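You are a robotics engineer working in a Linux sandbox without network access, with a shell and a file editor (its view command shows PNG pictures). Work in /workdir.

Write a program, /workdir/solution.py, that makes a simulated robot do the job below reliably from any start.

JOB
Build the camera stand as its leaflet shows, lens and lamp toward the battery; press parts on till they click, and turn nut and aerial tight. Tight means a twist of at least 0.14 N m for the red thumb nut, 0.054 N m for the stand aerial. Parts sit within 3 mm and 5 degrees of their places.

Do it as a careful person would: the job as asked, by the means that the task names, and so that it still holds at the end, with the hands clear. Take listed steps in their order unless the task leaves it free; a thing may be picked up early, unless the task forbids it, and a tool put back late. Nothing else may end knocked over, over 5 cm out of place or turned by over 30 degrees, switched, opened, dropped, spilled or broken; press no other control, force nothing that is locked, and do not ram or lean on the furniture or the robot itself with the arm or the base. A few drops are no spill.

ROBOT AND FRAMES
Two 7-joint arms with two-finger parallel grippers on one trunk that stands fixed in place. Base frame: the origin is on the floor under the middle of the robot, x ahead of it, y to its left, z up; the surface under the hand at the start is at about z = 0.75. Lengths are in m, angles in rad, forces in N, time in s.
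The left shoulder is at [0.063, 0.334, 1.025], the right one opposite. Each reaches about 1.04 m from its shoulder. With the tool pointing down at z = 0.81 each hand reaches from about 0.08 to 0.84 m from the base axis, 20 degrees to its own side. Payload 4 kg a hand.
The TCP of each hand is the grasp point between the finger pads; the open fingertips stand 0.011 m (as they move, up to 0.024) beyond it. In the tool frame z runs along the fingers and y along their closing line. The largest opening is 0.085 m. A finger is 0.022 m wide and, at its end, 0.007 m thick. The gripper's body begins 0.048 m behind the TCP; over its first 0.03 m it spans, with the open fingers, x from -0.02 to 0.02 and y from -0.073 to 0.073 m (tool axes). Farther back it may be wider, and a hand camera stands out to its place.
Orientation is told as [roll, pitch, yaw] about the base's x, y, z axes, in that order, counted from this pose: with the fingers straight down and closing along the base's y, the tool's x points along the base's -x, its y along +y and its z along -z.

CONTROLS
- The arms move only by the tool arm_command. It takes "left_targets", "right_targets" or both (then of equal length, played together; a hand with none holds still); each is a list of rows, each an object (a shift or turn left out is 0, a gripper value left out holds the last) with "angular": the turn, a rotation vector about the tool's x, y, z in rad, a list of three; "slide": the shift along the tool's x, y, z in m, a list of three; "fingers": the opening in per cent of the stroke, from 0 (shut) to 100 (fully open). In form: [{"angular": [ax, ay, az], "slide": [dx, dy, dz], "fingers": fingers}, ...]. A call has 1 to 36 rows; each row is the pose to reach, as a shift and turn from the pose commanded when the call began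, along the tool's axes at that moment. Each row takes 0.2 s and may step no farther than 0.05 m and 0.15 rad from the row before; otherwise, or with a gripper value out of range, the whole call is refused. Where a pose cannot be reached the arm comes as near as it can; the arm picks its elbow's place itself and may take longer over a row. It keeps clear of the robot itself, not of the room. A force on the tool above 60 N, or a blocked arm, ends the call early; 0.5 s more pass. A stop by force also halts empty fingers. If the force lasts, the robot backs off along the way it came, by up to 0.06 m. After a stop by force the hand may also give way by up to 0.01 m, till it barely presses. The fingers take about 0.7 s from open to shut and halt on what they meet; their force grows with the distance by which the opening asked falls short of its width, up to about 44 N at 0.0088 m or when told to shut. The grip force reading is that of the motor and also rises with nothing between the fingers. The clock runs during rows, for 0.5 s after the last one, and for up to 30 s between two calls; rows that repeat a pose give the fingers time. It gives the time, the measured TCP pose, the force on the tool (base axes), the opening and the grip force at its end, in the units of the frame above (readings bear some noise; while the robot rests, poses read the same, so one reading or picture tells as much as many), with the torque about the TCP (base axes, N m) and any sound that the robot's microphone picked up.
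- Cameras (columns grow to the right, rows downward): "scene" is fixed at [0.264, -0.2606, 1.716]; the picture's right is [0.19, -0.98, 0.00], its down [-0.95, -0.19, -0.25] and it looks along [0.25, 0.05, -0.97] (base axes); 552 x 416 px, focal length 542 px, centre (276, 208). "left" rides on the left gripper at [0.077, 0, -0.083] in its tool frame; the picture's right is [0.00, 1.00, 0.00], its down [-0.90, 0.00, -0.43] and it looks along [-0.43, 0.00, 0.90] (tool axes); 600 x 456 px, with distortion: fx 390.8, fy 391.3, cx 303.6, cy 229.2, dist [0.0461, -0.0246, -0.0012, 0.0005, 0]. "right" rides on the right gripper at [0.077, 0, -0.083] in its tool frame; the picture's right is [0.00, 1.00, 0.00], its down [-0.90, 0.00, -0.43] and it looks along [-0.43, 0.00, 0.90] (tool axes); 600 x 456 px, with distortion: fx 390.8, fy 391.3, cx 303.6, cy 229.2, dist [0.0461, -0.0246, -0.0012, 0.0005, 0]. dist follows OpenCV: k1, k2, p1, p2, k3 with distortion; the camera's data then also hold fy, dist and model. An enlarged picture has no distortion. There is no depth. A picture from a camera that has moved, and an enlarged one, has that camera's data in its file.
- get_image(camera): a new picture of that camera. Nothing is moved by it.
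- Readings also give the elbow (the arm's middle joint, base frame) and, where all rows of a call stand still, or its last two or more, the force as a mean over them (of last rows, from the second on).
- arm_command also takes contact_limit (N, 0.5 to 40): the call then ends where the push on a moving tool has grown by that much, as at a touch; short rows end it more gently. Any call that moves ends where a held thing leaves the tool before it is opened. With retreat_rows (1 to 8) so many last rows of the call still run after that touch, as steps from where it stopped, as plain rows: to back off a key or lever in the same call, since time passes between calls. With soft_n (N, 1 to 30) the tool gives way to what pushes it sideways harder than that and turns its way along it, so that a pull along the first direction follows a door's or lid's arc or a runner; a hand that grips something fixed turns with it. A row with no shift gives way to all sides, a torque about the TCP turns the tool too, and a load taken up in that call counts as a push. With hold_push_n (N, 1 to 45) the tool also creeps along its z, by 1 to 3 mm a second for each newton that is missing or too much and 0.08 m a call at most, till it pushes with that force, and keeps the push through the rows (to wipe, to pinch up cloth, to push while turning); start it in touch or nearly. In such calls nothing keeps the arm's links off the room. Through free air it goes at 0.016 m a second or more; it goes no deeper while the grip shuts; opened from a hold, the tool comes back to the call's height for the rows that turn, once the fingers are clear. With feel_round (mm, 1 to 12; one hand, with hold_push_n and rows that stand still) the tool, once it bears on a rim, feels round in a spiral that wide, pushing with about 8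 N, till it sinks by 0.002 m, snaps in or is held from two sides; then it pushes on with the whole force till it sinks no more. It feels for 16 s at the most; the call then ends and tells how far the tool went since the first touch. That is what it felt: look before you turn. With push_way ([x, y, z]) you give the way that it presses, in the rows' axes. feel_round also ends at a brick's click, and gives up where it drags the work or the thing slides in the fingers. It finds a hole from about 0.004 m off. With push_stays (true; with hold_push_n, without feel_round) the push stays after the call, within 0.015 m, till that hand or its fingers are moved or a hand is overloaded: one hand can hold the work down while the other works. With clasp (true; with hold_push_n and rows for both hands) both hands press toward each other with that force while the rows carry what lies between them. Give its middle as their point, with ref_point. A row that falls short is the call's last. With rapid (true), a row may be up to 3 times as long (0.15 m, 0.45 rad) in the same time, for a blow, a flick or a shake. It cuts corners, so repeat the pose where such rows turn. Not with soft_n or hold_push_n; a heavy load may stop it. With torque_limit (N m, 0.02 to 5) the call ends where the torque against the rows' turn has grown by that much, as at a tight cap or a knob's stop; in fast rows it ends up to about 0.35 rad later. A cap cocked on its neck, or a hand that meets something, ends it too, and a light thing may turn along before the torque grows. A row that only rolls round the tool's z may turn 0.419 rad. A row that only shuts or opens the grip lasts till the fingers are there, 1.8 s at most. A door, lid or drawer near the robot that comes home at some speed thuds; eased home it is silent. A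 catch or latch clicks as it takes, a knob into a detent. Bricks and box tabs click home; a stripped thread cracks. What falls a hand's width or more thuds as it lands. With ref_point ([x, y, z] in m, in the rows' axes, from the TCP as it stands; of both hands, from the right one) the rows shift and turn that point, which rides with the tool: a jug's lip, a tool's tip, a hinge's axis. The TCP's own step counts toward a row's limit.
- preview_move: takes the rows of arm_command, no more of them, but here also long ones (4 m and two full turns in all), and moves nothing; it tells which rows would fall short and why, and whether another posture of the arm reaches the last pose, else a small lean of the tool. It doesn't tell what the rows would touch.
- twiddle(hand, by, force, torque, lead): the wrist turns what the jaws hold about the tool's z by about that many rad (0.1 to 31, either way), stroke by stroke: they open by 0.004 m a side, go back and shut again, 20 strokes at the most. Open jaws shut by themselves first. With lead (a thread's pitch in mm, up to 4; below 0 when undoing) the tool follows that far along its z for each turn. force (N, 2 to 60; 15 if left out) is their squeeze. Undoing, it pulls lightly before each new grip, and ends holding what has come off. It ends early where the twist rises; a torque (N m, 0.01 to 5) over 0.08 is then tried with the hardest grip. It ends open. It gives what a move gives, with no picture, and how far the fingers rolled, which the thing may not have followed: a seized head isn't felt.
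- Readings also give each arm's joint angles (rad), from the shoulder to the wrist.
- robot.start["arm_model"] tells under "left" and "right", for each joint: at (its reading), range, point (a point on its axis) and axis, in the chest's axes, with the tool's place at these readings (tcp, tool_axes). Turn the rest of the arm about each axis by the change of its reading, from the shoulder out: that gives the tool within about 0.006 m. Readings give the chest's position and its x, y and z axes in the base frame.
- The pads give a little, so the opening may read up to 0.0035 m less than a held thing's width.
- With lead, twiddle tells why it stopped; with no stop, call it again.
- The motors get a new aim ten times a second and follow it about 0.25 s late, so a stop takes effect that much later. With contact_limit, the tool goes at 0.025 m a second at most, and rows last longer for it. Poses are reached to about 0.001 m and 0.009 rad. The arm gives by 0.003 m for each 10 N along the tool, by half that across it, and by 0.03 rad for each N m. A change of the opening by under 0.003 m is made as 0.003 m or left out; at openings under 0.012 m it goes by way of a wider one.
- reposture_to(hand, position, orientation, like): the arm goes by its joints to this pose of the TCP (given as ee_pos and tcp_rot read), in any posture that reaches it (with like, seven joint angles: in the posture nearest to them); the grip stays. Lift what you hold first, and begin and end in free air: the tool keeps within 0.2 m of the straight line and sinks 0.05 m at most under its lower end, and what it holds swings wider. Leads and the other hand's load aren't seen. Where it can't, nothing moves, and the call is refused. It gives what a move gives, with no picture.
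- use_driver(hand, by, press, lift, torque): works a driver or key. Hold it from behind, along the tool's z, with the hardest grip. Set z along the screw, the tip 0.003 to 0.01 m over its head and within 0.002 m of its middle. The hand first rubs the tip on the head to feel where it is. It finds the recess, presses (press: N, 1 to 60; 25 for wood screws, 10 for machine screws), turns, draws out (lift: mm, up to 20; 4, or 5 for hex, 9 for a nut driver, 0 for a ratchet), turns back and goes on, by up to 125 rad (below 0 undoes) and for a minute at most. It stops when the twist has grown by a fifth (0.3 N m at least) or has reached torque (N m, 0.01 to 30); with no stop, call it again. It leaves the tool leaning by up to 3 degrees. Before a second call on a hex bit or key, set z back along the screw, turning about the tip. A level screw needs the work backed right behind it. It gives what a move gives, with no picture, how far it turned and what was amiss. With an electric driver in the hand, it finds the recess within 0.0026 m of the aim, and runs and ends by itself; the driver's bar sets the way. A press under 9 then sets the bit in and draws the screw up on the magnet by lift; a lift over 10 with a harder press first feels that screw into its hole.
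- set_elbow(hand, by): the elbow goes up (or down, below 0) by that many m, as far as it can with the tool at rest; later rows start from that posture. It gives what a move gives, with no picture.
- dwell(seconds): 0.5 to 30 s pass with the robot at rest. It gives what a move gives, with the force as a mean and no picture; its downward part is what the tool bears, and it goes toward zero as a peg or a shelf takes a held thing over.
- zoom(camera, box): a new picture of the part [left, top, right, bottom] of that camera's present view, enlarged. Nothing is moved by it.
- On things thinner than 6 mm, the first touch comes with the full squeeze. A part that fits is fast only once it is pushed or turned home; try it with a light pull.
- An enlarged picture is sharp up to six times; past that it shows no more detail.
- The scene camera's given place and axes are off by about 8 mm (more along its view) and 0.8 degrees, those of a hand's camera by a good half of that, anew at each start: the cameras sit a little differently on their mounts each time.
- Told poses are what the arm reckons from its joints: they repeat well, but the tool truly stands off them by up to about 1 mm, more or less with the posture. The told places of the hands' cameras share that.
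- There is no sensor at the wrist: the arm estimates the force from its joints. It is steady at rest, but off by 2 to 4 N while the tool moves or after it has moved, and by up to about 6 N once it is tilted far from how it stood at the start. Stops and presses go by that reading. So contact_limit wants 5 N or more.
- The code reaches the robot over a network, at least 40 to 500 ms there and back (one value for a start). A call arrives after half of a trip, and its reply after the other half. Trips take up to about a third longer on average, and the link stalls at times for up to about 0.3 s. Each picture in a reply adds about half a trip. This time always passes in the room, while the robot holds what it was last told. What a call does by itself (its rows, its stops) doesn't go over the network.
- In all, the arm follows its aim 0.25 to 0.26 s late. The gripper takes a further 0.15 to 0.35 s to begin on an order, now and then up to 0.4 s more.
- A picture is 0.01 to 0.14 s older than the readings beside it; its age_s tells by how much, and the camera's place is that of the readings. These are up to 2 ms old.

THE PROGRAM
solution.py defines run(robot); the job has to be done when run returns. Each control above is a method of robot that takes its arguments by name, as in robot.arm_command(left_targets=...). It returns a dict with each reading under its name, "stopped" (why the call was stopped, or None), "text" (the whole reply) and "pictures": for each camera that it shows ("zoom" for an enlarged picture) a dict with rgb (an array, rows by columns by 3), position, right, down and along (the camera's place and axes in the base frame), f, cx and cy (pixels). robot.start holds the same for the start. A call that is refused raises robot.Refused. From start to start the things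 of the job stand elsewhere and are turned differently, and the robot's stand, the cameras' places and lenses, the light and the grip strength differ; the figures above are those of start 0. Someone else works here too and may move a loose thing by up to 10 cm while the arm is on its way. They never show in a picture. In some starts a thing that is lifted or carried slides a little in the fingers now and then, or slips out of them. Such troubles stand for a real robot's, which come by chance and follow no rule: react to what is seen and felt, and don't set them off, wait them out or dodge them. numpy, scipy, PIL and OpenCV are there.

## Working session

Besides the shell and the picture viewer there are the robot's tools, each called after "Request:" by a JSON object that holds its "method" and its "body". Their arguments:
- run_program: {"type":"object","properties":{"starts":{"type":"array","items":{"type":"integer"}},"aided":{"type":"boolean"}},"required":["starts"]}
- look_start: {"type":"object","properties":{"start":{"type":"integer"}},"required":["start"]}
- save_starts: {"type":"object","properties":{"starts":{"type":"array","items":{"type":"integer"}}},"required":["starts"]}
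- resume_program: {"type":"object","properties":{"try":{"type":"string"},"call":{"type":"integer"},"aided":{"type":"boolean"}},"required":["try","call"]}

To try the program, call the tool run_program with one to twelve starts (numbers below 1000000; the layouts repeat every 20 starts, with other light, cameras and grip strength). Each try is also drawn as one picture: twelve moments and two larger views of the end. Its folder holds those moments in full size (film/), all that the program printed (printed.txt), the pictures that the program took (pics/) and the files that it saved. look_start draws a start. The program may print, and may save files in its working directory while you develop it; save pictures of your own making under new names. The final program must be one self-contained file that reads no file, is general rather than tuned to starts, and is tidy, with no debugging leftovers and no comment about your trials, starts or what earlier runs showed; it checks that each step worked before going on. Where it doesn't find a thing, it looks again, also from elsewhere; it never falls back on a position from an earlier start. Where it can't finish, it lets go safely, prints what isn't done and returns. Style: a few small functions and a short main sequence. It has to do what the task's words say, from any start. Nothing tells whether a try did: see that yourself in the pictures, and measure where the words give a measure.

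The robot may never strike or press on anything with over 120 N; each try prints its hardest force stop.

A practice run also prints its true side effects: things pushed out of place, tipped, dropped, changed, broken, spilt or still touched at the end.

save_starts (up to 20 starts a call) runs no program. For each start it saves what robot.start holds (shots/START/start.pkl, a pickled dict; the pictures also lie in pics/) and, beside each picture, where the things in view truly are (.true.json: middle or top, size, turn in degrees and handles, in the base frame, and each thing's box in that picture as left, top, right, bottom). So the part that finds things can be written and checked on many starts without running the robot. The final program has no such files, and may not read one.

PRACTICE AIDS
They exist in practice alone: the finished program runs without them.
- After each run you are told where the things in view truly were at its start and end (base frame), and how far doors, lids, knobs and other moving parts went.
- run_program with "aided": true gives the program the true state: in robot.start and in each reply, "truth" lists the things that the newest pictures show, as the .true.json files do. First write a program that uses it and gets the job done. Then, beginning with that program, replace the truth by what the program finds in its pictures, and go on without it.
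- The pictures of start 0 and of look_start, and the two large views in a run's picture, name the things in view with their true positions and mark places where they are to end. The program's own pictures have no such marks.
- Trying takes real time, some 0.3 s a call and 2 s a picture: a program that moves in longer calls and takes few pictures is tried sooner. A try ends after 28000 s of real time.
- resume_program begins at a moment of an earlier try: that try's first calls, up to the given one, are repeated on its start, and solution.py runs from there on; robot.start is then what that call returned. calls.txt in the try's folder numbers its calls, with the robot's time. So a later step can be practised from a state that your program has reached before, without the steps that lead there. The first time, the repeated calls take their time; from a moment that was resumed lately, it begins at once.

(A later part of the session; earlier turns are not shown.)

View /workdir/tmp/a.png

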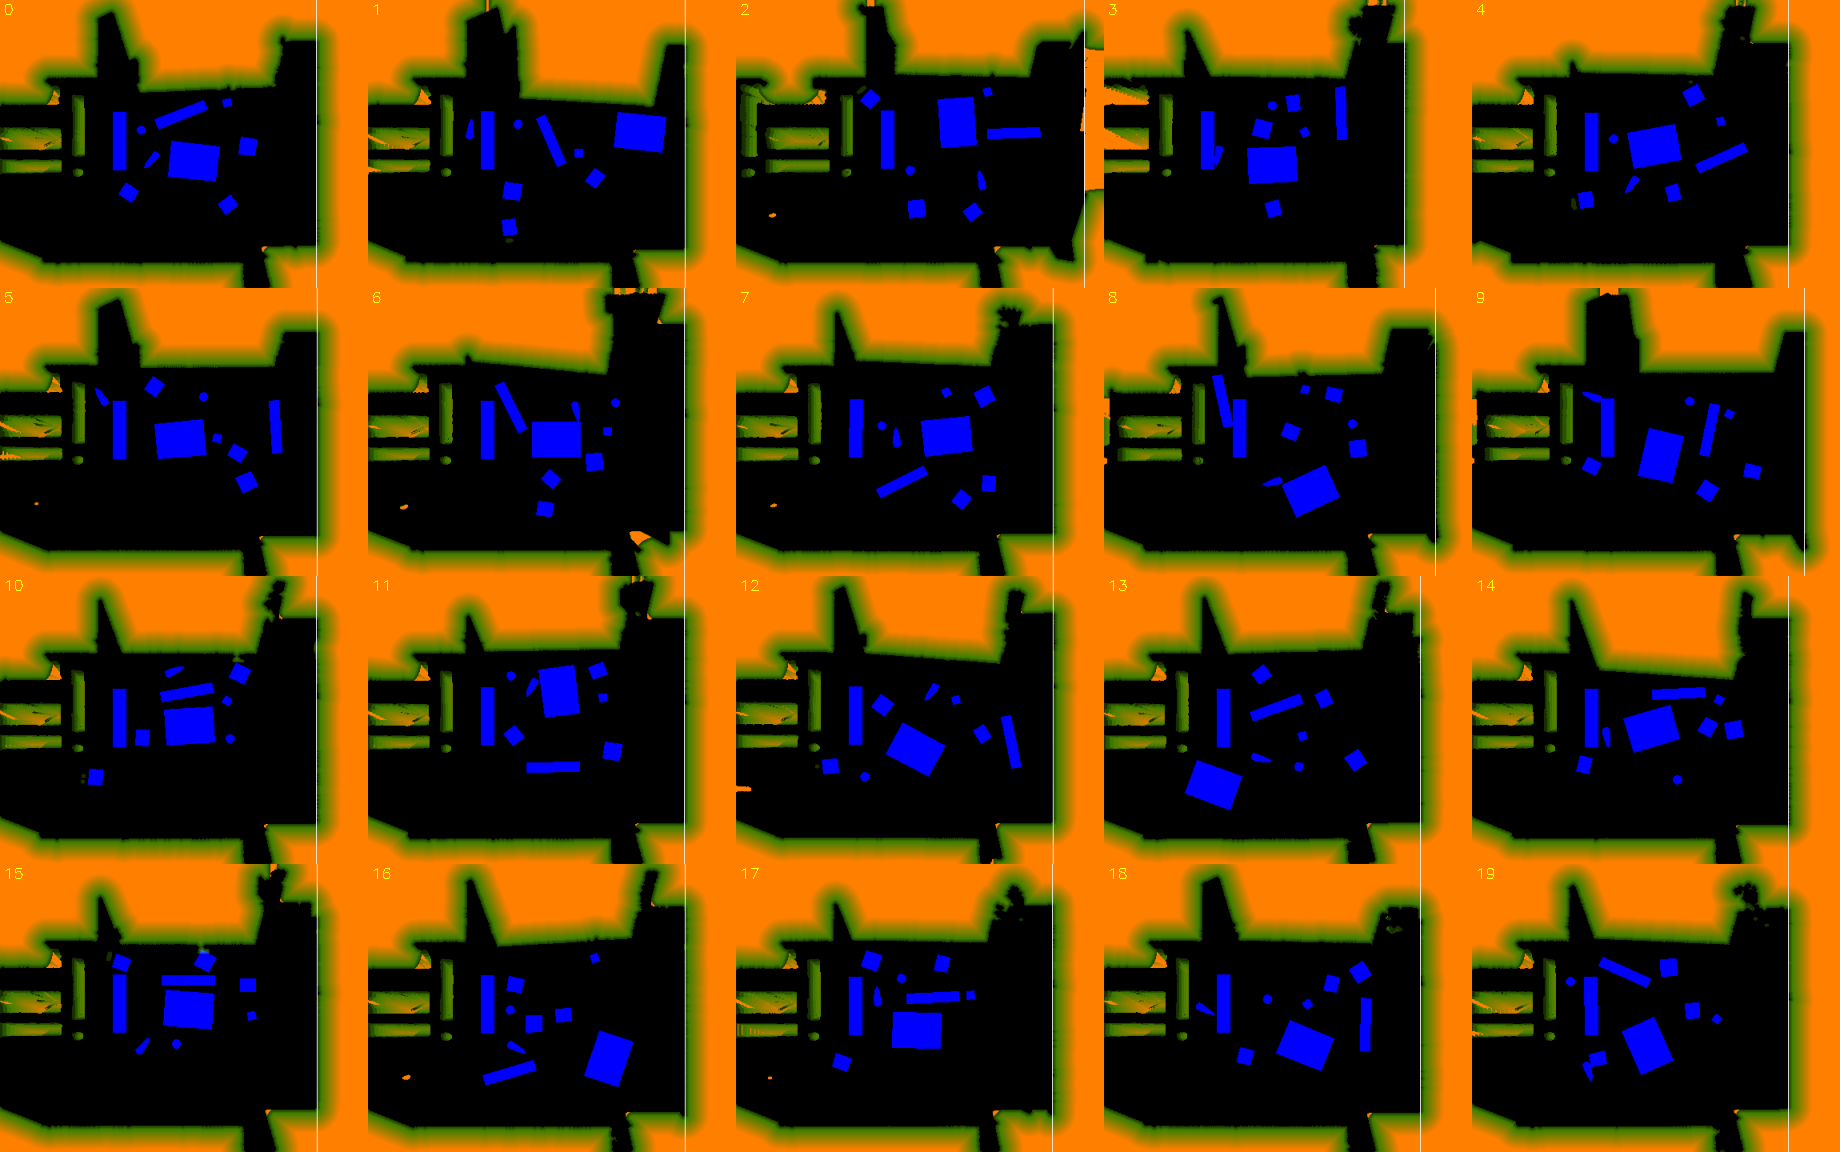

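```bash
cd /workdir && cat mk.sh && wc -l src/* dev/* | grep -v model.py && cat src/1_geometry.py src/2_shapes.py
```

```text
#!/bin/bash
# usage: mk.sh extra files...
cd /workdir; cat src/[1-6]*.py "$@" > solution.py
   69 src/1_geometry.py
  125 src/2_shapes.py
  140 src/3_sight.py
  180 src/4_search.py
  144 src/5_arm.py
  117 src/6_plan.py
   32 dev/base.py
   47 dev/bundle.py
   12 dev/data.py
   47 dev/exp.py
   85 dev/exp2.py
   62 dev/kin.py
   22 dev/show.py
  127 dev/vis.py
 1210 total
import collections
import itertools

import cv2
import numpy as np
from scipy import ndimage
from scipy.spatial.transform import Rotation

# ---------------------------------------------------------------- geometry
# Poses are 4 x 4 matrices. Lengths are in millimetres throughout; only the calls to the robot use metres.

TABLE = 750.0
inv = np.linalg.inv


def pose(shift=(0, 0, 0), turn=(0, 0, 0)):
    T = np.eye(4)
    T[:3, :3] = cv2.Rodrigues(np.array(turn, float))[0]
    T[:3, 3] = shift
    return T


def at(x=0.0, y=0.0, z=0.0):
    return pose((x, y, z))


def rx(degrees):
    return pose(turn=(np.radians(degrees), 0, 0))


def ry(degrees):
    return pose(turn=(0, np.radians(degrees), 0))


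def rz(degrees):
    return pose(turn=(0, 0, np.radians(degrees)))


def turn_of(T):
    return Rotation.from_matrix(T[:3, :3]).as_rotvec()


def apply(T, points):
    """The points (n x 3) as seen from outside the frame T, or outside each of a stack of frames."""
    return points @ np.swapaxes(T[..., :3, :3], -1, -2) + T[..., None, :3, 3]


def unit(v):
    return v / np.maximum(np.linalg.norm(v, axis=-1, keepdims=True), 1e-12)


def gap(A, B):
    """The distance (mm) and the angle (degrees) between two poses."""
    return np.linalg.norm(A[:3, 3] - B[:3, 3]), np.degrees(np.linalg.norm(turn_of(inv(A) @ B)))


def wrap(angle):
    return (angle + np.pi) % (2 * np.pi) - np.pi


def heading(T):
    """The compass direction (rad) of a tool's closing line."""
    return np.arctan2(-T[0, 1], T[1, 1])


HERE = np.eye(4)
DOWN = ry(180)


# ---------------------------------------------------------------- shapes

def rect(width, depth):
    return np.array([[1, -1], [1, 1], [-1, 1], [-1, -1]]) * [width / 2, depth / 2]


def ring(diameter, sides=24):
    angles = (np.arange(sides) + 0.5) * 2 * np.pi / sides
    return np.c_[np.cos(angles), np.sin(angles)] * diameter / 2


class Solid:
    """A convex body between a lower and an upper outline. A very thin one is a mark drawn on a face."""

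    def __init__(self, lower, upper, z0, z1, colour, place, bevel=0.0):
        count = len(lower)
        low, high = apply(place, np.c_[lower, [z0] * count]), apply(place, np.c_[upper, [z1] * count])
        next_low, next_high = np.roll(low, -1, 0), np.roll(high, -1, 0)
        up, side = np.tile(place[:3, 2], (count, 1)), unit(np.cross(next_low - low, high - low))
        self.flat, self.colour, self.bevel, self.corners = z1 - z0 < 1, colour, bevel, np.r_[low, high]
        self.normals = np.r_[side, up[:1], -up[:1]]
        self.offsets = (self.normals * np.r_[low, high[:1], low[:1]]).sum(1)
        self.edges = [(high, next_high, up, up, True)] if self.flat else [
            (high, next_high, side, up, count < 13 or side[0] @ up[0] < 0.3),
            (low, next_low, side, -up, count < 13 or side[0] @ up[0] > -0.3),
            (low, high, np.roll(side, 1, 0), side, count < 9)]

    def entry(self, points, rays):
        """How far each ray runs until it enters the body; infinity where it misses."""
        rate = rays @ self.normals.T + 1e-9
        run = (self.offsets - 0.05 - points @ self.normals.T) / rate
        enter, leave = np.where(rate < 0, run, -1e4).max(1), np.where(rate >= 0, run, 1e4).min(1)
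        return np.where(leave > np.maximum(enter, 0.2), enter, np.inf)


def box(width, depth, z0, z1, colour=None, place=HERE, bevel=0.7):
    return Solid(rect(width, depth), rect(width, depth), z0, z1, colour, place, bevel)


def rod(lower, upper, z0, z1, colour=None, place=HERE, sides=24):
    return Solid(ring(lower, sides), ring(upper, sides), z0, z1, colour, place)


def mark(outline, place, colour=None):
    return Solid(outline, outline, -0.5, 0.06, colour, place)


class Shape:
    """Solids and marks, with sample points along all their edges."""

    def __init__(self, *pieces, spacing=1.5):
        self.pieces = pieces
        self.solids = [piece for piece in pieces if not piece.flat]
        self.corners = np.vstack([solid.corners for solid in self.solids])
        self.middle = (self.corners.min(0) + self.corners.max(0)) / 2
        samples = []
        for piece in pieces:
            for starts, ends, first, second, sharp in piece.edges:
                for a, b, n1, n2 in zip(starts, ends, first, second):
                    count = max(1, int(np.linalg.norm(b - a) / spacing))
                    samples += [np.r_[a + (i + 0.5) / count * (b - a), unit(b - a), n1, n2, piece.bevel, sharp]
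                                for i in range(count)]
        self.samples = np.array(samples)

    def hides(self, points, eye):
        rays, reach = unit(eye - points), np.linalg.norm(eye - points, axis=1)
        return np.any([solid.entry(points, rays) < reach for solid in self.solids], axis=0)

    def contour(self, eye):
        """The edge points that show from the eye, and the edges' directions there."""
        points, along, n1, n2, bevel, sharp = np.split(self.samples, [3, 6, 9, 12, 13], axis=1)
        rays = unit(eye - points)
        front1, front2 = (rays * n1).sum(1) > 0, (rays * n2).sum(1) > 0
        rim = front1 != front2
        shown = rim | (front1 & front2 & (sharp[:, 0] > 0))
        shown[shown] = ~self.hides(points[shown], eye)
        out, across = n1 + n2, unit(np.cross(rays, along))
        across *= np.sign((across * out).sum(1))[:, None]
        rounded = points + bevel * (np.where(rim[:, None], across, unit(out)) - out)
        return rounded[shown], along[shown]

    def rest(self, turned):
        """The pose of the shape, turned so, with its middle over the origin and its lowest point at z = 0."""
        corners = apply(turned, self.corners)
        low, high = corners.min(0), corners.max(0)
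        return at(-(low[0] + high[0]) / 2, -(low[1] + high[1]) / 2, -low[2]) @ turned

    def from_above(self, T, places):
        """The height and colour that the shape, at pose T, shows over each of the places (n x 2)."""
        starts = apply(inv(T), np.c_[places, np.full(len(places), 2000.0)])
        runs = np.array([piece.entry(starts, np.tile(-T[2, :3], (len(places), 1))) for piece in self.pieces])
        return 2000 - runs.min(0), np.array([piece.colour for piece in self.pieces])[runs.argmin(0)]


# Each part stands upright in its own frame: the origin is in its underside and its front looks along -y.
FRONT, BACK = rx(90), rx(-90)
SHAPES = {
    "foot": Shape(box(150, 110, 1.2, 20, "dark", bevel=3),
                  box(36, 36, 20, 40, "dark", at(0, 20)), mark(rect(27.5, 27.5), at(0, 20, 40), "dark"),
                  box(48.8, 24.8, 20, 36, "dark", at(0, -36)), mark(rect(43.5, 19.6), at(0, -36, 36), "dark"),
                  rod(5.6, 5.6, 20, 27.6, None, at(58, -36)), spacing=2.5),
    "battery": Shape(box(40, 16, 0, 48, "blue", bevel=1), mark(rect(32, 20.4), at(0, -8, 31.8) @ FRONT, "light"),
                     mark(rect(32, 20.4), at(0, 8, 31.8) @ BACK, "light")),
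    "aerial": Shape(rod(12.6, 12.6, 0, 12, None), rod(12.3, 12.7, 12, 31, "dark"), rod(12.7, 8.7, 31, 71, "dark"),
                    rod(8.7, 7, 71, 74.7, "dark")),
    "column": Shape(box(24, 24, 0, 85, "light"), box(14, 14, 85, 94, "light"), rod(6, 6, 94, 109, "light")),
    "bridge": Shape(box(164, 30, 0, 10, "dark"), mark(rect(14.7, 14.7), at(0, 0, 10)),
                    box(17.6, 10.4, 10, 18.7, "light", at(-58)), box(17.6, 10.4, 10, 18.7, "light", at(58))),
    "nut": Shape(rod(17.5, 17.5, 0, 3.4, "red"), rod(26.6, 26.6, 3.4, 14, "red", sides=12),
                 mark(ring(6.6), at(0, 0, 14)), spacing=1),
    "camera": Shape(box(42, 30, 0, 10, "white"), box(42, 30, 10, 32, "white"), box(42, 30, 32, 48, "white"),
                    rod(24.7, 24.7, 0, 7, "dark", at(0, -15, 27) @ FRONT),
                    mark(ring(4.3), at(0, 0, 47.9)), mark(ring(6.7), at(13, 6, 48), "dark"),
                    mark(rect(19.5, 12), rx(180), "dark")),
    "lamp": Shape(box(50, 32.8, 0, 11, "dark", at(0, -4.4), bevel=1), box(50, 24, 11, 51.7, "dark", bevel=1),
                  *[box(3.4, 8.8, 11, 46, "dark", at(x, -16.4), bevel=0.5) for x in (-23.2, 23.2)],
                  *[box(4.4, 3.3, 11, 44, "dark", at(x, -19), bevel=0.5) for x in (-19.3, 19.3)],
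                  mark(rect(38, 34), at(0, -12.2, 31.7) @ FRONT, "light"), mark(rect(19.5, 12), rx(180), "dark")),
    "filter": Shape(box(41.9, 4.2, 0, 53.7, "orange", bevel=0.5)),
    "microphone": Shape(rod(3.4, 3.4, 1, 14, None), rod(13, 13, 14, 40, "light"), rod(13, 20.7, 40, 43.1, "dark"),
                        rod(20.7, 20.7, 43.1, 56.7, "dark"), rod(20.7, 15, 56.7, 60, "dark"), spacing=1),
    "rack": Shape(box(180, 40, 0, 20, "light"), spacing=3),
}
```

```bash
cd /workdir && cat src/3_sight.py src/4_search.py
```

```text
# ---------------------------------------------------------------- pictures

MOUNT = at(77.5, -0.9, -83.5) @ ry(-25.47) @ rz(90)


def fingertip(opening):
    """How far the fingertips stand beyond the TCP."""
    return np.sqrt(57.0 ** 2 - (opening / 2 - 5.5) ** 2) - 32.5


def hand_boxes(opening):
    """The hand as boxes in the tool frame: width, depth, lowest z, highest z, and x, y of the middle."""
    tip, half = fingertip(opening), opening / 2
    boxes = [(40, 84, -100, -48, 0, 0), (76, 76, -260, -98, 0, 0), (24, 38, -118, -81, -44, 0),
             (36, 32, -113, -83, 79, 0), (40, 90, -162, -141, 57, 0), (110, 110, -360, -260, 0, 0)]
    for side in (-1, 1):
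        boxes += [(22, 7, tip - 38, tip, 0, side * (half + 3.5)), (20, 7, tip - 42, tip - 6, 0, side * (half + 10.5)),
                  (30, 31, tip - 60, tip - 39, 0, side * (half + 16.5)), (40, 50, -90, tip - 60, 0, side * 49)]
    return boxes


class View:
    """A picture from the hand camera, free of distortion. `correction` takes the told camera pose to the true one."""

    correction = HERE

    def __init__(self, picture, opening):
        self.rgb, self.f, self.centre = picture["rgb"], picture["f"], np.array([picture["cx"], picture["cy"]])
        if "dist" in picture:
            lens = np.array([[self.f, 0, picture["cx"]], [0, picture["fy"], picture["cy"]], [0, 0, 1]])
            ideal = np.array([[self.f, 0, picture["cx"]], [0, self.f, picture["cy"]], [0, 0, 1]])
            maps = cv2.initUndistortRectifyMap(lens, np.array(picture["dist"]), None, ideal,
                                               self.rgb.shape[1::-1], cv2.CV_32FC1)
            self.rgb = cv2.remap(self.rgb, *maps, cv2.INTER_LINEAR, borderMode=cv2.BORDER_REPLICATE)
        axes = Rotation.from_matrix(np.array([picture["right"], picture["down"], picture["along"]]).T)
        self.told = pose(1000 * np.array(picture["position"]), axes.as_rotvec())
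        self.tool = self.told @ inv(MOUNT)
        self.tone = cv2.GaussianBlur(np.log(self.rgb.astype(np.float32) + 25), (0, 0), 0.8)
        self.fingers = Shape(*[box(w + 2, d + 2, z0, z1 + 1, place=at(x, y))
                               for w, d, z0, z1, x, y in hand_boxes(opening)[6:]], spacing=1e3)

    @property
    def camera(self):
        return self.told @ View.correction

    def pixels(self, seen):
        """Where points given in the camera's frame fall in the picture."""
        return self.centre + self.f * seen[..., :2] / np.maximum(seen[..., 2:], 1)

    def within(self, pixels):
        return ((pixels > 3) & (pixels < np.array(self.rgb.shape[1::-1]) - 4)).all(-1)

    def unhidden(self, load):
        """An image that is 0 where the fingers or their load (points in the tool frame) are in the way, else 1."""
        image = np.ones(self.rgb.shape[:2], np.uint8)
        for points in [solid.corners for solid in self.fingers.solids] + load:
            outline = cv2.convexHull(self.pixels(apply(inv(MOUNT @ View.correction), points)).astype(np.int32))
            cv2.fillConvexPoly(image, outline, 0)
        return cv2.erode(image, np.ones((15, 15), np.uint8))

    def nearest_edges(self, pixels, normals, reach):
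        """For each pixel the offset of the likeliest edge along its normal, and that edge's contrast."""
        steps = np.arange(-reach - 2, reach + 3)
        profile = 0
        for aside in (-2, 0, 2):
            line = (pixels + aside * normals[:, ::-1] * [1, -1])[:, None] + steps[:, None] * normals[:, None]
            profile = profile + cv2.remap(self.tone, line.astype(np.float32), None, cv2.INTER_LINEAR,
                                          borderMode=cv2.BORDER_REPLICATE) / 3
        slope, steps = np.linalg.norm(profile[:, 2:] - profile[:, :-2], axis=2), steps[2:-2]
        before, here, after = slope[:, :-2], slope[:, 1:-1], slope[:, 2:]
        merit = np.where((here >= before) & (here > after), here / (here + 0.15), 0) * np.exp(-(steps / reach) ** 2)
        best = np.arange(len(pixels)), merit.argmax(1)
        bend = np.minimum(before[best] - 2 * here[best] + after[best], -1e-6)
        offsets = steps[best[1]] + np.clip((before[best] - after[best]) / bend / 2, -0.5, 0.5)
        return offsets, np.where(merit[best] > 0, here[best], 0)

    def match(self, shape, T, reach, blockers=()):
        """Pairs the shape's contour with edges in the picture up to `reach` mm off.

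        Gives the contour points (camera frame), the way each is measured, how far off it is (mm) and the contrast.
        """
        camera = self.camera
        points, along = shape.contour((inv(T) @ camera)[:3, 3])
        into = inv(camera) @ T
        seen = apply(into, points)
        shown = self.within(self.pixels(seen))
        for other, place in [(self.fingers, self.tool), *blockers]:
            eye = (inv(place) @ camera)[:3, 3]
            shown[shown] = ~other.hides(apply(inv(place) @ T, points[shown]), eye)
        if not shown.any():
            return np.zeros((0, 3)), np.zeros((0, 3)), np.zeros(0), np.zeros(0)
        seen, along = seen[shown], along[shown] @ into[:3, :3].T
        normals = unit(self.pixels(seen + 0.1 * along) - self.pixels(seen))[:, ::-1] * [1, -1]
        scale = self.f / seen[:, 2]
        offsets, contrast = self.nearest_edges(self.pixels(seen), normals, max(2, round(reach * scale.mean())))
        ways = np.c_[normals, -(normals * seen[:, :2]).sum(1) / seen[:, 2]]
        return seen, ways, offsets / scale, contrast


ON_TABLE = (30, 30, 0.01, 0.01, 0.01, 500)
IN_HAND = (6, 0.3, 6, 3, 150, 3)
IN_SEAT = (1, 1, 4, 15, 15, 30)
FROM_AFAR = (8, 6, 4, 3, 2, 1.5)
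FINE = (3, 2, 1.5, 1, 0.7, 0.7)
COARSE = (6, 4) + FINE


def fit(views, shape, T, freedom=ON_TABLE, frame=None, reaches=FINE, blockers=(), calibrate=False):
    """Moves the pose T until the shape's contour lies on the edges in all views.

    `freedom` is how far it may be expected to shift (mm) and turn (mrad) along the axes of `frame`.
    With `calibrate` the camera's place on the hand is fitted too. Gives the pose and the share of contour found.
    """
    frame = pose(T[:3, 3]) if frame is None else frame
    stiffness = np.diag(0.2 / np.r_[freedom, (5, 5, 5, 8, 8, 8) if calibrate else [1e-6] * 6] ** 2)
    first, mounted, total, found = T, View.correction, np.zeros(12), 0.0
    for reach in reaches:
        slopes, misses, contrasts = [], [], []
        for view in views:
            seen, ways, off, contrast = view.match(shape, T, reach, blockers)
            into = inv(frame) @ view.camera
            local, local_ways = apply(into, seen), ways @ into[:3, :3].T
            slopes.append(np.c_[local_ways, np.cross(local, local_ways) / 1000, -ways, -np.cross(seen, ways) / 1000])
            misses.append(off)
            contrasts.append(contrast)
        J, miss, contrast = np.vstack(slopes), np.concatenate(misses), np.concatenate(contrasts)
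        if len(miss) < 12:
            return first, 0.0
        step = np.zeros(12)
        for _ in range(5):
            weight = (contrast / (contrast + 0.1)) ** 2 / (1 + (3 * (miss - J @ step) / reach) ** 2) ** 2
            step = np.linalg.solve(J.T @ (J * weight[:, None]) + stiffness, J.T @ (weight * miss) - stiffness @ total)
        total += step
        T = frame @ pose(total[:3], total[3:6] / 1000) @ inv(frame) @ first
        if calibrate:
            View.correction = mounted @ pose(total[6:9], total[9:] / 1000)
        found = np.mean(np.minimum(contrast / 0.08, 1) ** 2 * (np.abs(miss - J @ step) < 0.6 * reach))
    return T, found


# ---------------------------------------------------------------- finding things

CELL, CORNER, MAP = 2.5, np.array([100.0, -850.0]), (360, 460)
PLACES = CORNER + CELL * np.moveaxis(np.indices(MAP), 0, -1)
WORKPLACE = (np.abs(PLACES - [500, -310]) < [320, 440]).all(-1)

# The least and the most brightness, red over green and green over blue (logarithms), against the table top.
COLOURS = {
    "wood": ((-1.1, -0.08, -0.22), (0.6, 0.08, 0.22)),
    "dark": ((-4.0, -0.27, -0.65), (-0.1, -0.03, -0.2)),
    "light": ((-0.6, -0.27, -0.65), (2.0, -0.05, -0.27)),
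    "white": ((0.0, -0.27, -0.65), (2.0, -0.05, -0.3)),
    "blue": ((-4.0, -2.0, -2.0), (2.0, -0.21, -0.58)),
    "red": ((-4.0, 0.5, -1.0), (2.0, 3.0, 1.0)),
    "orange": ((-1.3, 0.12, -0.1), (2.0, 0.45, 2.0)),
}
# How each thing can lie, the likeliest way first, and after what turn (degrees) an upright thing looks the same.
SIDES = [rx(90), HERE, rx(-90), ry(90), ry(-90), rx(180)]
RESTS = {
    "foot": [HERE], "rack": [HERE], "bridge": [HERE, rx(180), rx(90)], "battery": [rx(90), HERE, ry(90), rx(180)],
    "camera": SIDES, "lamp": SIDES, "nut": [HERE, rx(180), ry(90)], "column": [HERE, ry(90)],
    "microphone": [ry(82)], "filter": [HERE, rx(90)], "aerial": [HERE, ry(90)],
}
SAME_AFTER = {"rack": 180, "bridge": 180, "filter": 180, "battery": 180, "column": 90, "nut": 30, "aerial": 30}
IN_RACK = {"filter": 4.0, "aerial": 4.0}


def cells(points):
    """The map's row and column under each point."""
    index = np.clip(np.round((points[..., :2] - CORNER) / CELL).astype(int), 0, np.array(MAP) - 1)
    return index[..., 0], index[..., 1]


def disc(radius):
    return cv2.getStructuringElement(cv2.MORPH_ELLIPSE, (2 * round(radius / CELL) + 1,) * 2)


def footprint(points):
    """A map that is 1 inside the points' outline."""
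    outline = cv2.convexHull(np.stack(cells(points)[::-1], -1).astype(np.int32))
    return cv2.fillConvexPoly(np.zeros(MAP, np.uint8), outline, 1)


def corners(name, T):
    return apply(T, SHAPES[name].corners)


def middle(name, T):
    """The middle of the upright box round a thing."""
    points = corners(name, T)
    return (points.min(0) + points.max(0)) / 2


def rests(name):
    return [SHAPES[name].rest(turned) for turned in RESTS[name]]


def blockers(name, T, things):
    """The other things that may hide some of a thing, as shapes with their poses."""
    return [(SHAPES[other], place) for other, place in things.items()
            if other != name and np.linalg.norm(middle(other, place)[:2] - middle(name, T)[:2]) < 130]


def template(shape, T, count=110):
    """Points on the upper side of a shape and points round it, each with the shape's colour nearest to it."""
    span = np.abs(apply(T, shape.corners)[:, :2]).max() + 8
    places = np.stack(np.meshgrid(*[np.arange(-span, span)] * 2), -1)
    heights, colours = [grid.reshape(places.shape[:2]) for grid in shape.from_above(T, places.reshape(-1, 2))]
    depth = ndimage.distance_transform_edt(heights > 0)
    inner = (depth > min(2.5, 0.6 * depth.max())) & np.isin(colours, list(COLOURS))
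    outer = np.abs(ndimage.distance_transform_edt(heights <= 0) - 5) < 1
    nearest = tuple(ndimage.distance_transform_edt(~inner, return_distances=False, return_indices=True))
    points, colours = np.dstack([places, heights[nearest] - 1.5]), colours[nearest]
    picks = [tuple(np.random.default_rng(0).permutation(np.argwhere(part))[:count].T) for part in (inner, outer)]
    return [(points[pick], colours[pick]) for pick in picks]


class Survey:
    """Pictures of the table from several sides, laid over each other in level planes."""

    def __init__(self, views, load):
        self.views, self.planes = views, {}
        self.seen, tones = [view.unhidden(load) for view in views], []
        for view, seen in zip(views, self.seen):
            red, green, blue = cv2.split(np.log(cv2.GaussianBlur(view.rgb.astype(np.float32), (0, 0), 0.7) + 6))
            tones.append(cv2.merge([green, red - green, green - blue]) * seen[..., None])
        centre = (np.abs(PLACES - [460, -300]) < [220, 280]).all(-1)
        laid = np.vstack([self.lay(view, tone, 0)[centre] for view, tone in zip(views, tones)])
        table = np.median(laid[laid[:, 0] > 0], axis=0)
        self.masks = {name: [cv2.inRange(tone - table, *limits) & seen for tone, seen in zip(tones, self.seen)]
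                      for name, limits in COLOURS.items()}
        patches = ndimage.label(ndimage.binary_opening(self.share("wood", 0) > 0.3, iterations=2))[0]
        self.covered = patches != np.bincount(patches[patches > 0], minlength=2).argmax()
        wide = cv2.morphologyEx(self.covered.astype(np.uint8), cv2.MORPH_OPEN, disc(75))
        self.beyond = ndimage.binary_dilation(wide, np.ones((3, 3)), 10, self.covered)

    @staticmethod
    def lay(view, image, height):
        """The image as it falls on the map at that height above the table."""
        lens = np.array([[view.f, 0, view.centre[0]], [0, view.f, view.centre[1]], [0, 0, 1]])
        grid = np.array([[0, CELL, CORNER[0]], [CELL, 0, CORNER[1]], [0, 0, TABLE + height], [0, 0, 1]])
        return cv2.warpPerspective(image, lens @ inv(view.camera)[:3] @ grid, MAP[::-1],
                                   flags=cv2.INTER_NEAREST | cv2.WARP_INVERSE_MAP)

    def share(self, colour, height):
        """A map of the share of the pictures that show the colour at that height."""
        height = 3 * round(height / 3)
        if (colour, height) not in self.planes:
            shown, seen = [sum(self.lay(view, image, height) for view, image in zip(self.views, images))
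                           for images in (self.masks[colour], self.seen)]
            self.planes[colour, height] = (shown / np.maximum(seen, 2)).astype(np.float32)
        return self.planes[colour, height]

    def likeness(self, groups, places, yaws):
        """How well (0 to 1) the pictures suit a template at each of the places, turned by its yaw."""
        cos, sin = np.cos(yaws), np.sin(yaws)
        inner, outer = [[(colour, z, cells(places + np.c_[cos * x - sin * y, sin * x + cos * y]))
                         for (x, y, z), colour in zip(points, colours)] for points, colours in groups]
        lacking = [1 - self.share(colour, z)[cell] for colour, z, cell in inner]
        going_on = [(self.share(colour, z)[cell] + 1 - self.share("wood", z)[cell]) / 2 for colour, z, cell in outer]
        return (1 - np.sqrt(np.mean(np.square(lacking), axis=0))) * (1 - np.sqrt(np.mean(np.square(going_on), axis=0)))

    def candidates(self, name, rest, free, count):
        """The likeliest poses of a thing that rests so, somewhere on the free cells, each after its likeness."""
        groups = template(SHAPES[name], rest)
        (points, colours), found = groups[0], []
        central = np.linalg.norm(points[:, :2], axis=1).argsort()[:5]
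        plausible = np.mean([self.share(colours[i], points[i, 2]) for i in central], axis=0) > 0.2
        period = SAME_AFTER.get(name, 360) if abs(rest[2, 2]) > 0.9 else 360
        turns, spots = np.radians(np.arange(0, period, 10)), PLACES[free & plausible]
        places, yaws = np.repeat(spots, len(turns), axis=0), np.tile(turns, len(spots))
        best = np.argsort(-self.likeness([(p[:10], c[:10]) for p, c in groups], places, yaws))[:4000]
        places, yaws = np.repeat(places[best], 3, axis=0), (yaws[best, None] + np.radians([-3.3, 0, 3.3])).ravel()
        scores = self.likeness(groups, places, yaws)
        while len(found) < count and scores.max(initial=0) > 0.15:
            best = scores.argmax()
            found.append((scores[best], pose((*places[best], TABLE), (0, 0, yaws[best])) @ rest))
            alike = np.abs((np.degrees(yaws - yaws[best]) + period / 2) % period - period / 2) < max(period / 5, 16)
            scores[alike & (np.linalg.norm(places - places[best], axis=1) < 30)] = 0
        return found

    def options(self, name, things):
        """Likely poses of a thing among the other things, each after its likeness."""
        taken = {other: footprint(corners(other, T)) > 0 for other, T in things.items()}
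        free = WORKPLACE & ~ndimage.binary_dilation(self.beyond, iterations=2) & ~np.any([*taken.values()], axis=0)
        ways = [(rest, free) for rest in rests(name)]
        if name in IN_RACK and "rack" in things:
            ways.insert(0, (at(z=IN_RACK[name]) @ ways[0][0], taken["rack"]))
        found = [(likeness * (0.75 if rank else 1), T) for rank, (rest, area) in enumerate(ways)
                 for likeness, T in self.candidates(name, rest, area, 3 if rank else 12)]
        return [option for option in found if option[0] > 0.6 * max(likeness for likeness, _ in found)]

    def find(self, name, things):
        """The pose of a thing among the other things, or None."""
        best, best_merit = None, 0.22
        for likeness, T in self.options(name, things):
            T, found = fit(self.views, SHAPES[name], T, reaches=FROM_AFAR, blockers=blockers(name, T, things))
            if found * np.sqrt(likeness) > best_merit:
                best, best_merit = T, found * np.sqrt(likeness)
        return best

    def right_edge(self):
        """The y of the table's right edge, behind which a wall stands."""
        rows = (PLACES[:, 0, 0] > 300) & (PLACES[:, 0, 0] < 650)
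        return CORNER[1] + CELL * np.percentile(self.covered[rows].argmin(1), 30)

    def clutter(self, things):
        """A map of how high everything else stands. What is wide counts as a leaflet that leans back."""
        standing = self.covered.astype(np.uint8)
        for name, T in things.items():
            standing[cv2.dilate(footprint(corners(name, T)), disc(25 if name == "foot" else 10)) > 0] = 0
        standing = cv2.morphologyEx(standing, cv2.MORPH_OPEN, disc(5)) > 0
        heights = np.zeros(MAP, np.float32)
        for height in range(12, 130, 9):
            heights[standing] = height
            standing &= self.share("wood", height) < 0.1
        slope = np.minimum(12 + 1.55 * CELL * ndimage.distance_transform_edt(self.beyond), 280)
        return np.where(self.beyond, slope, heights).astype(np.float32)
```

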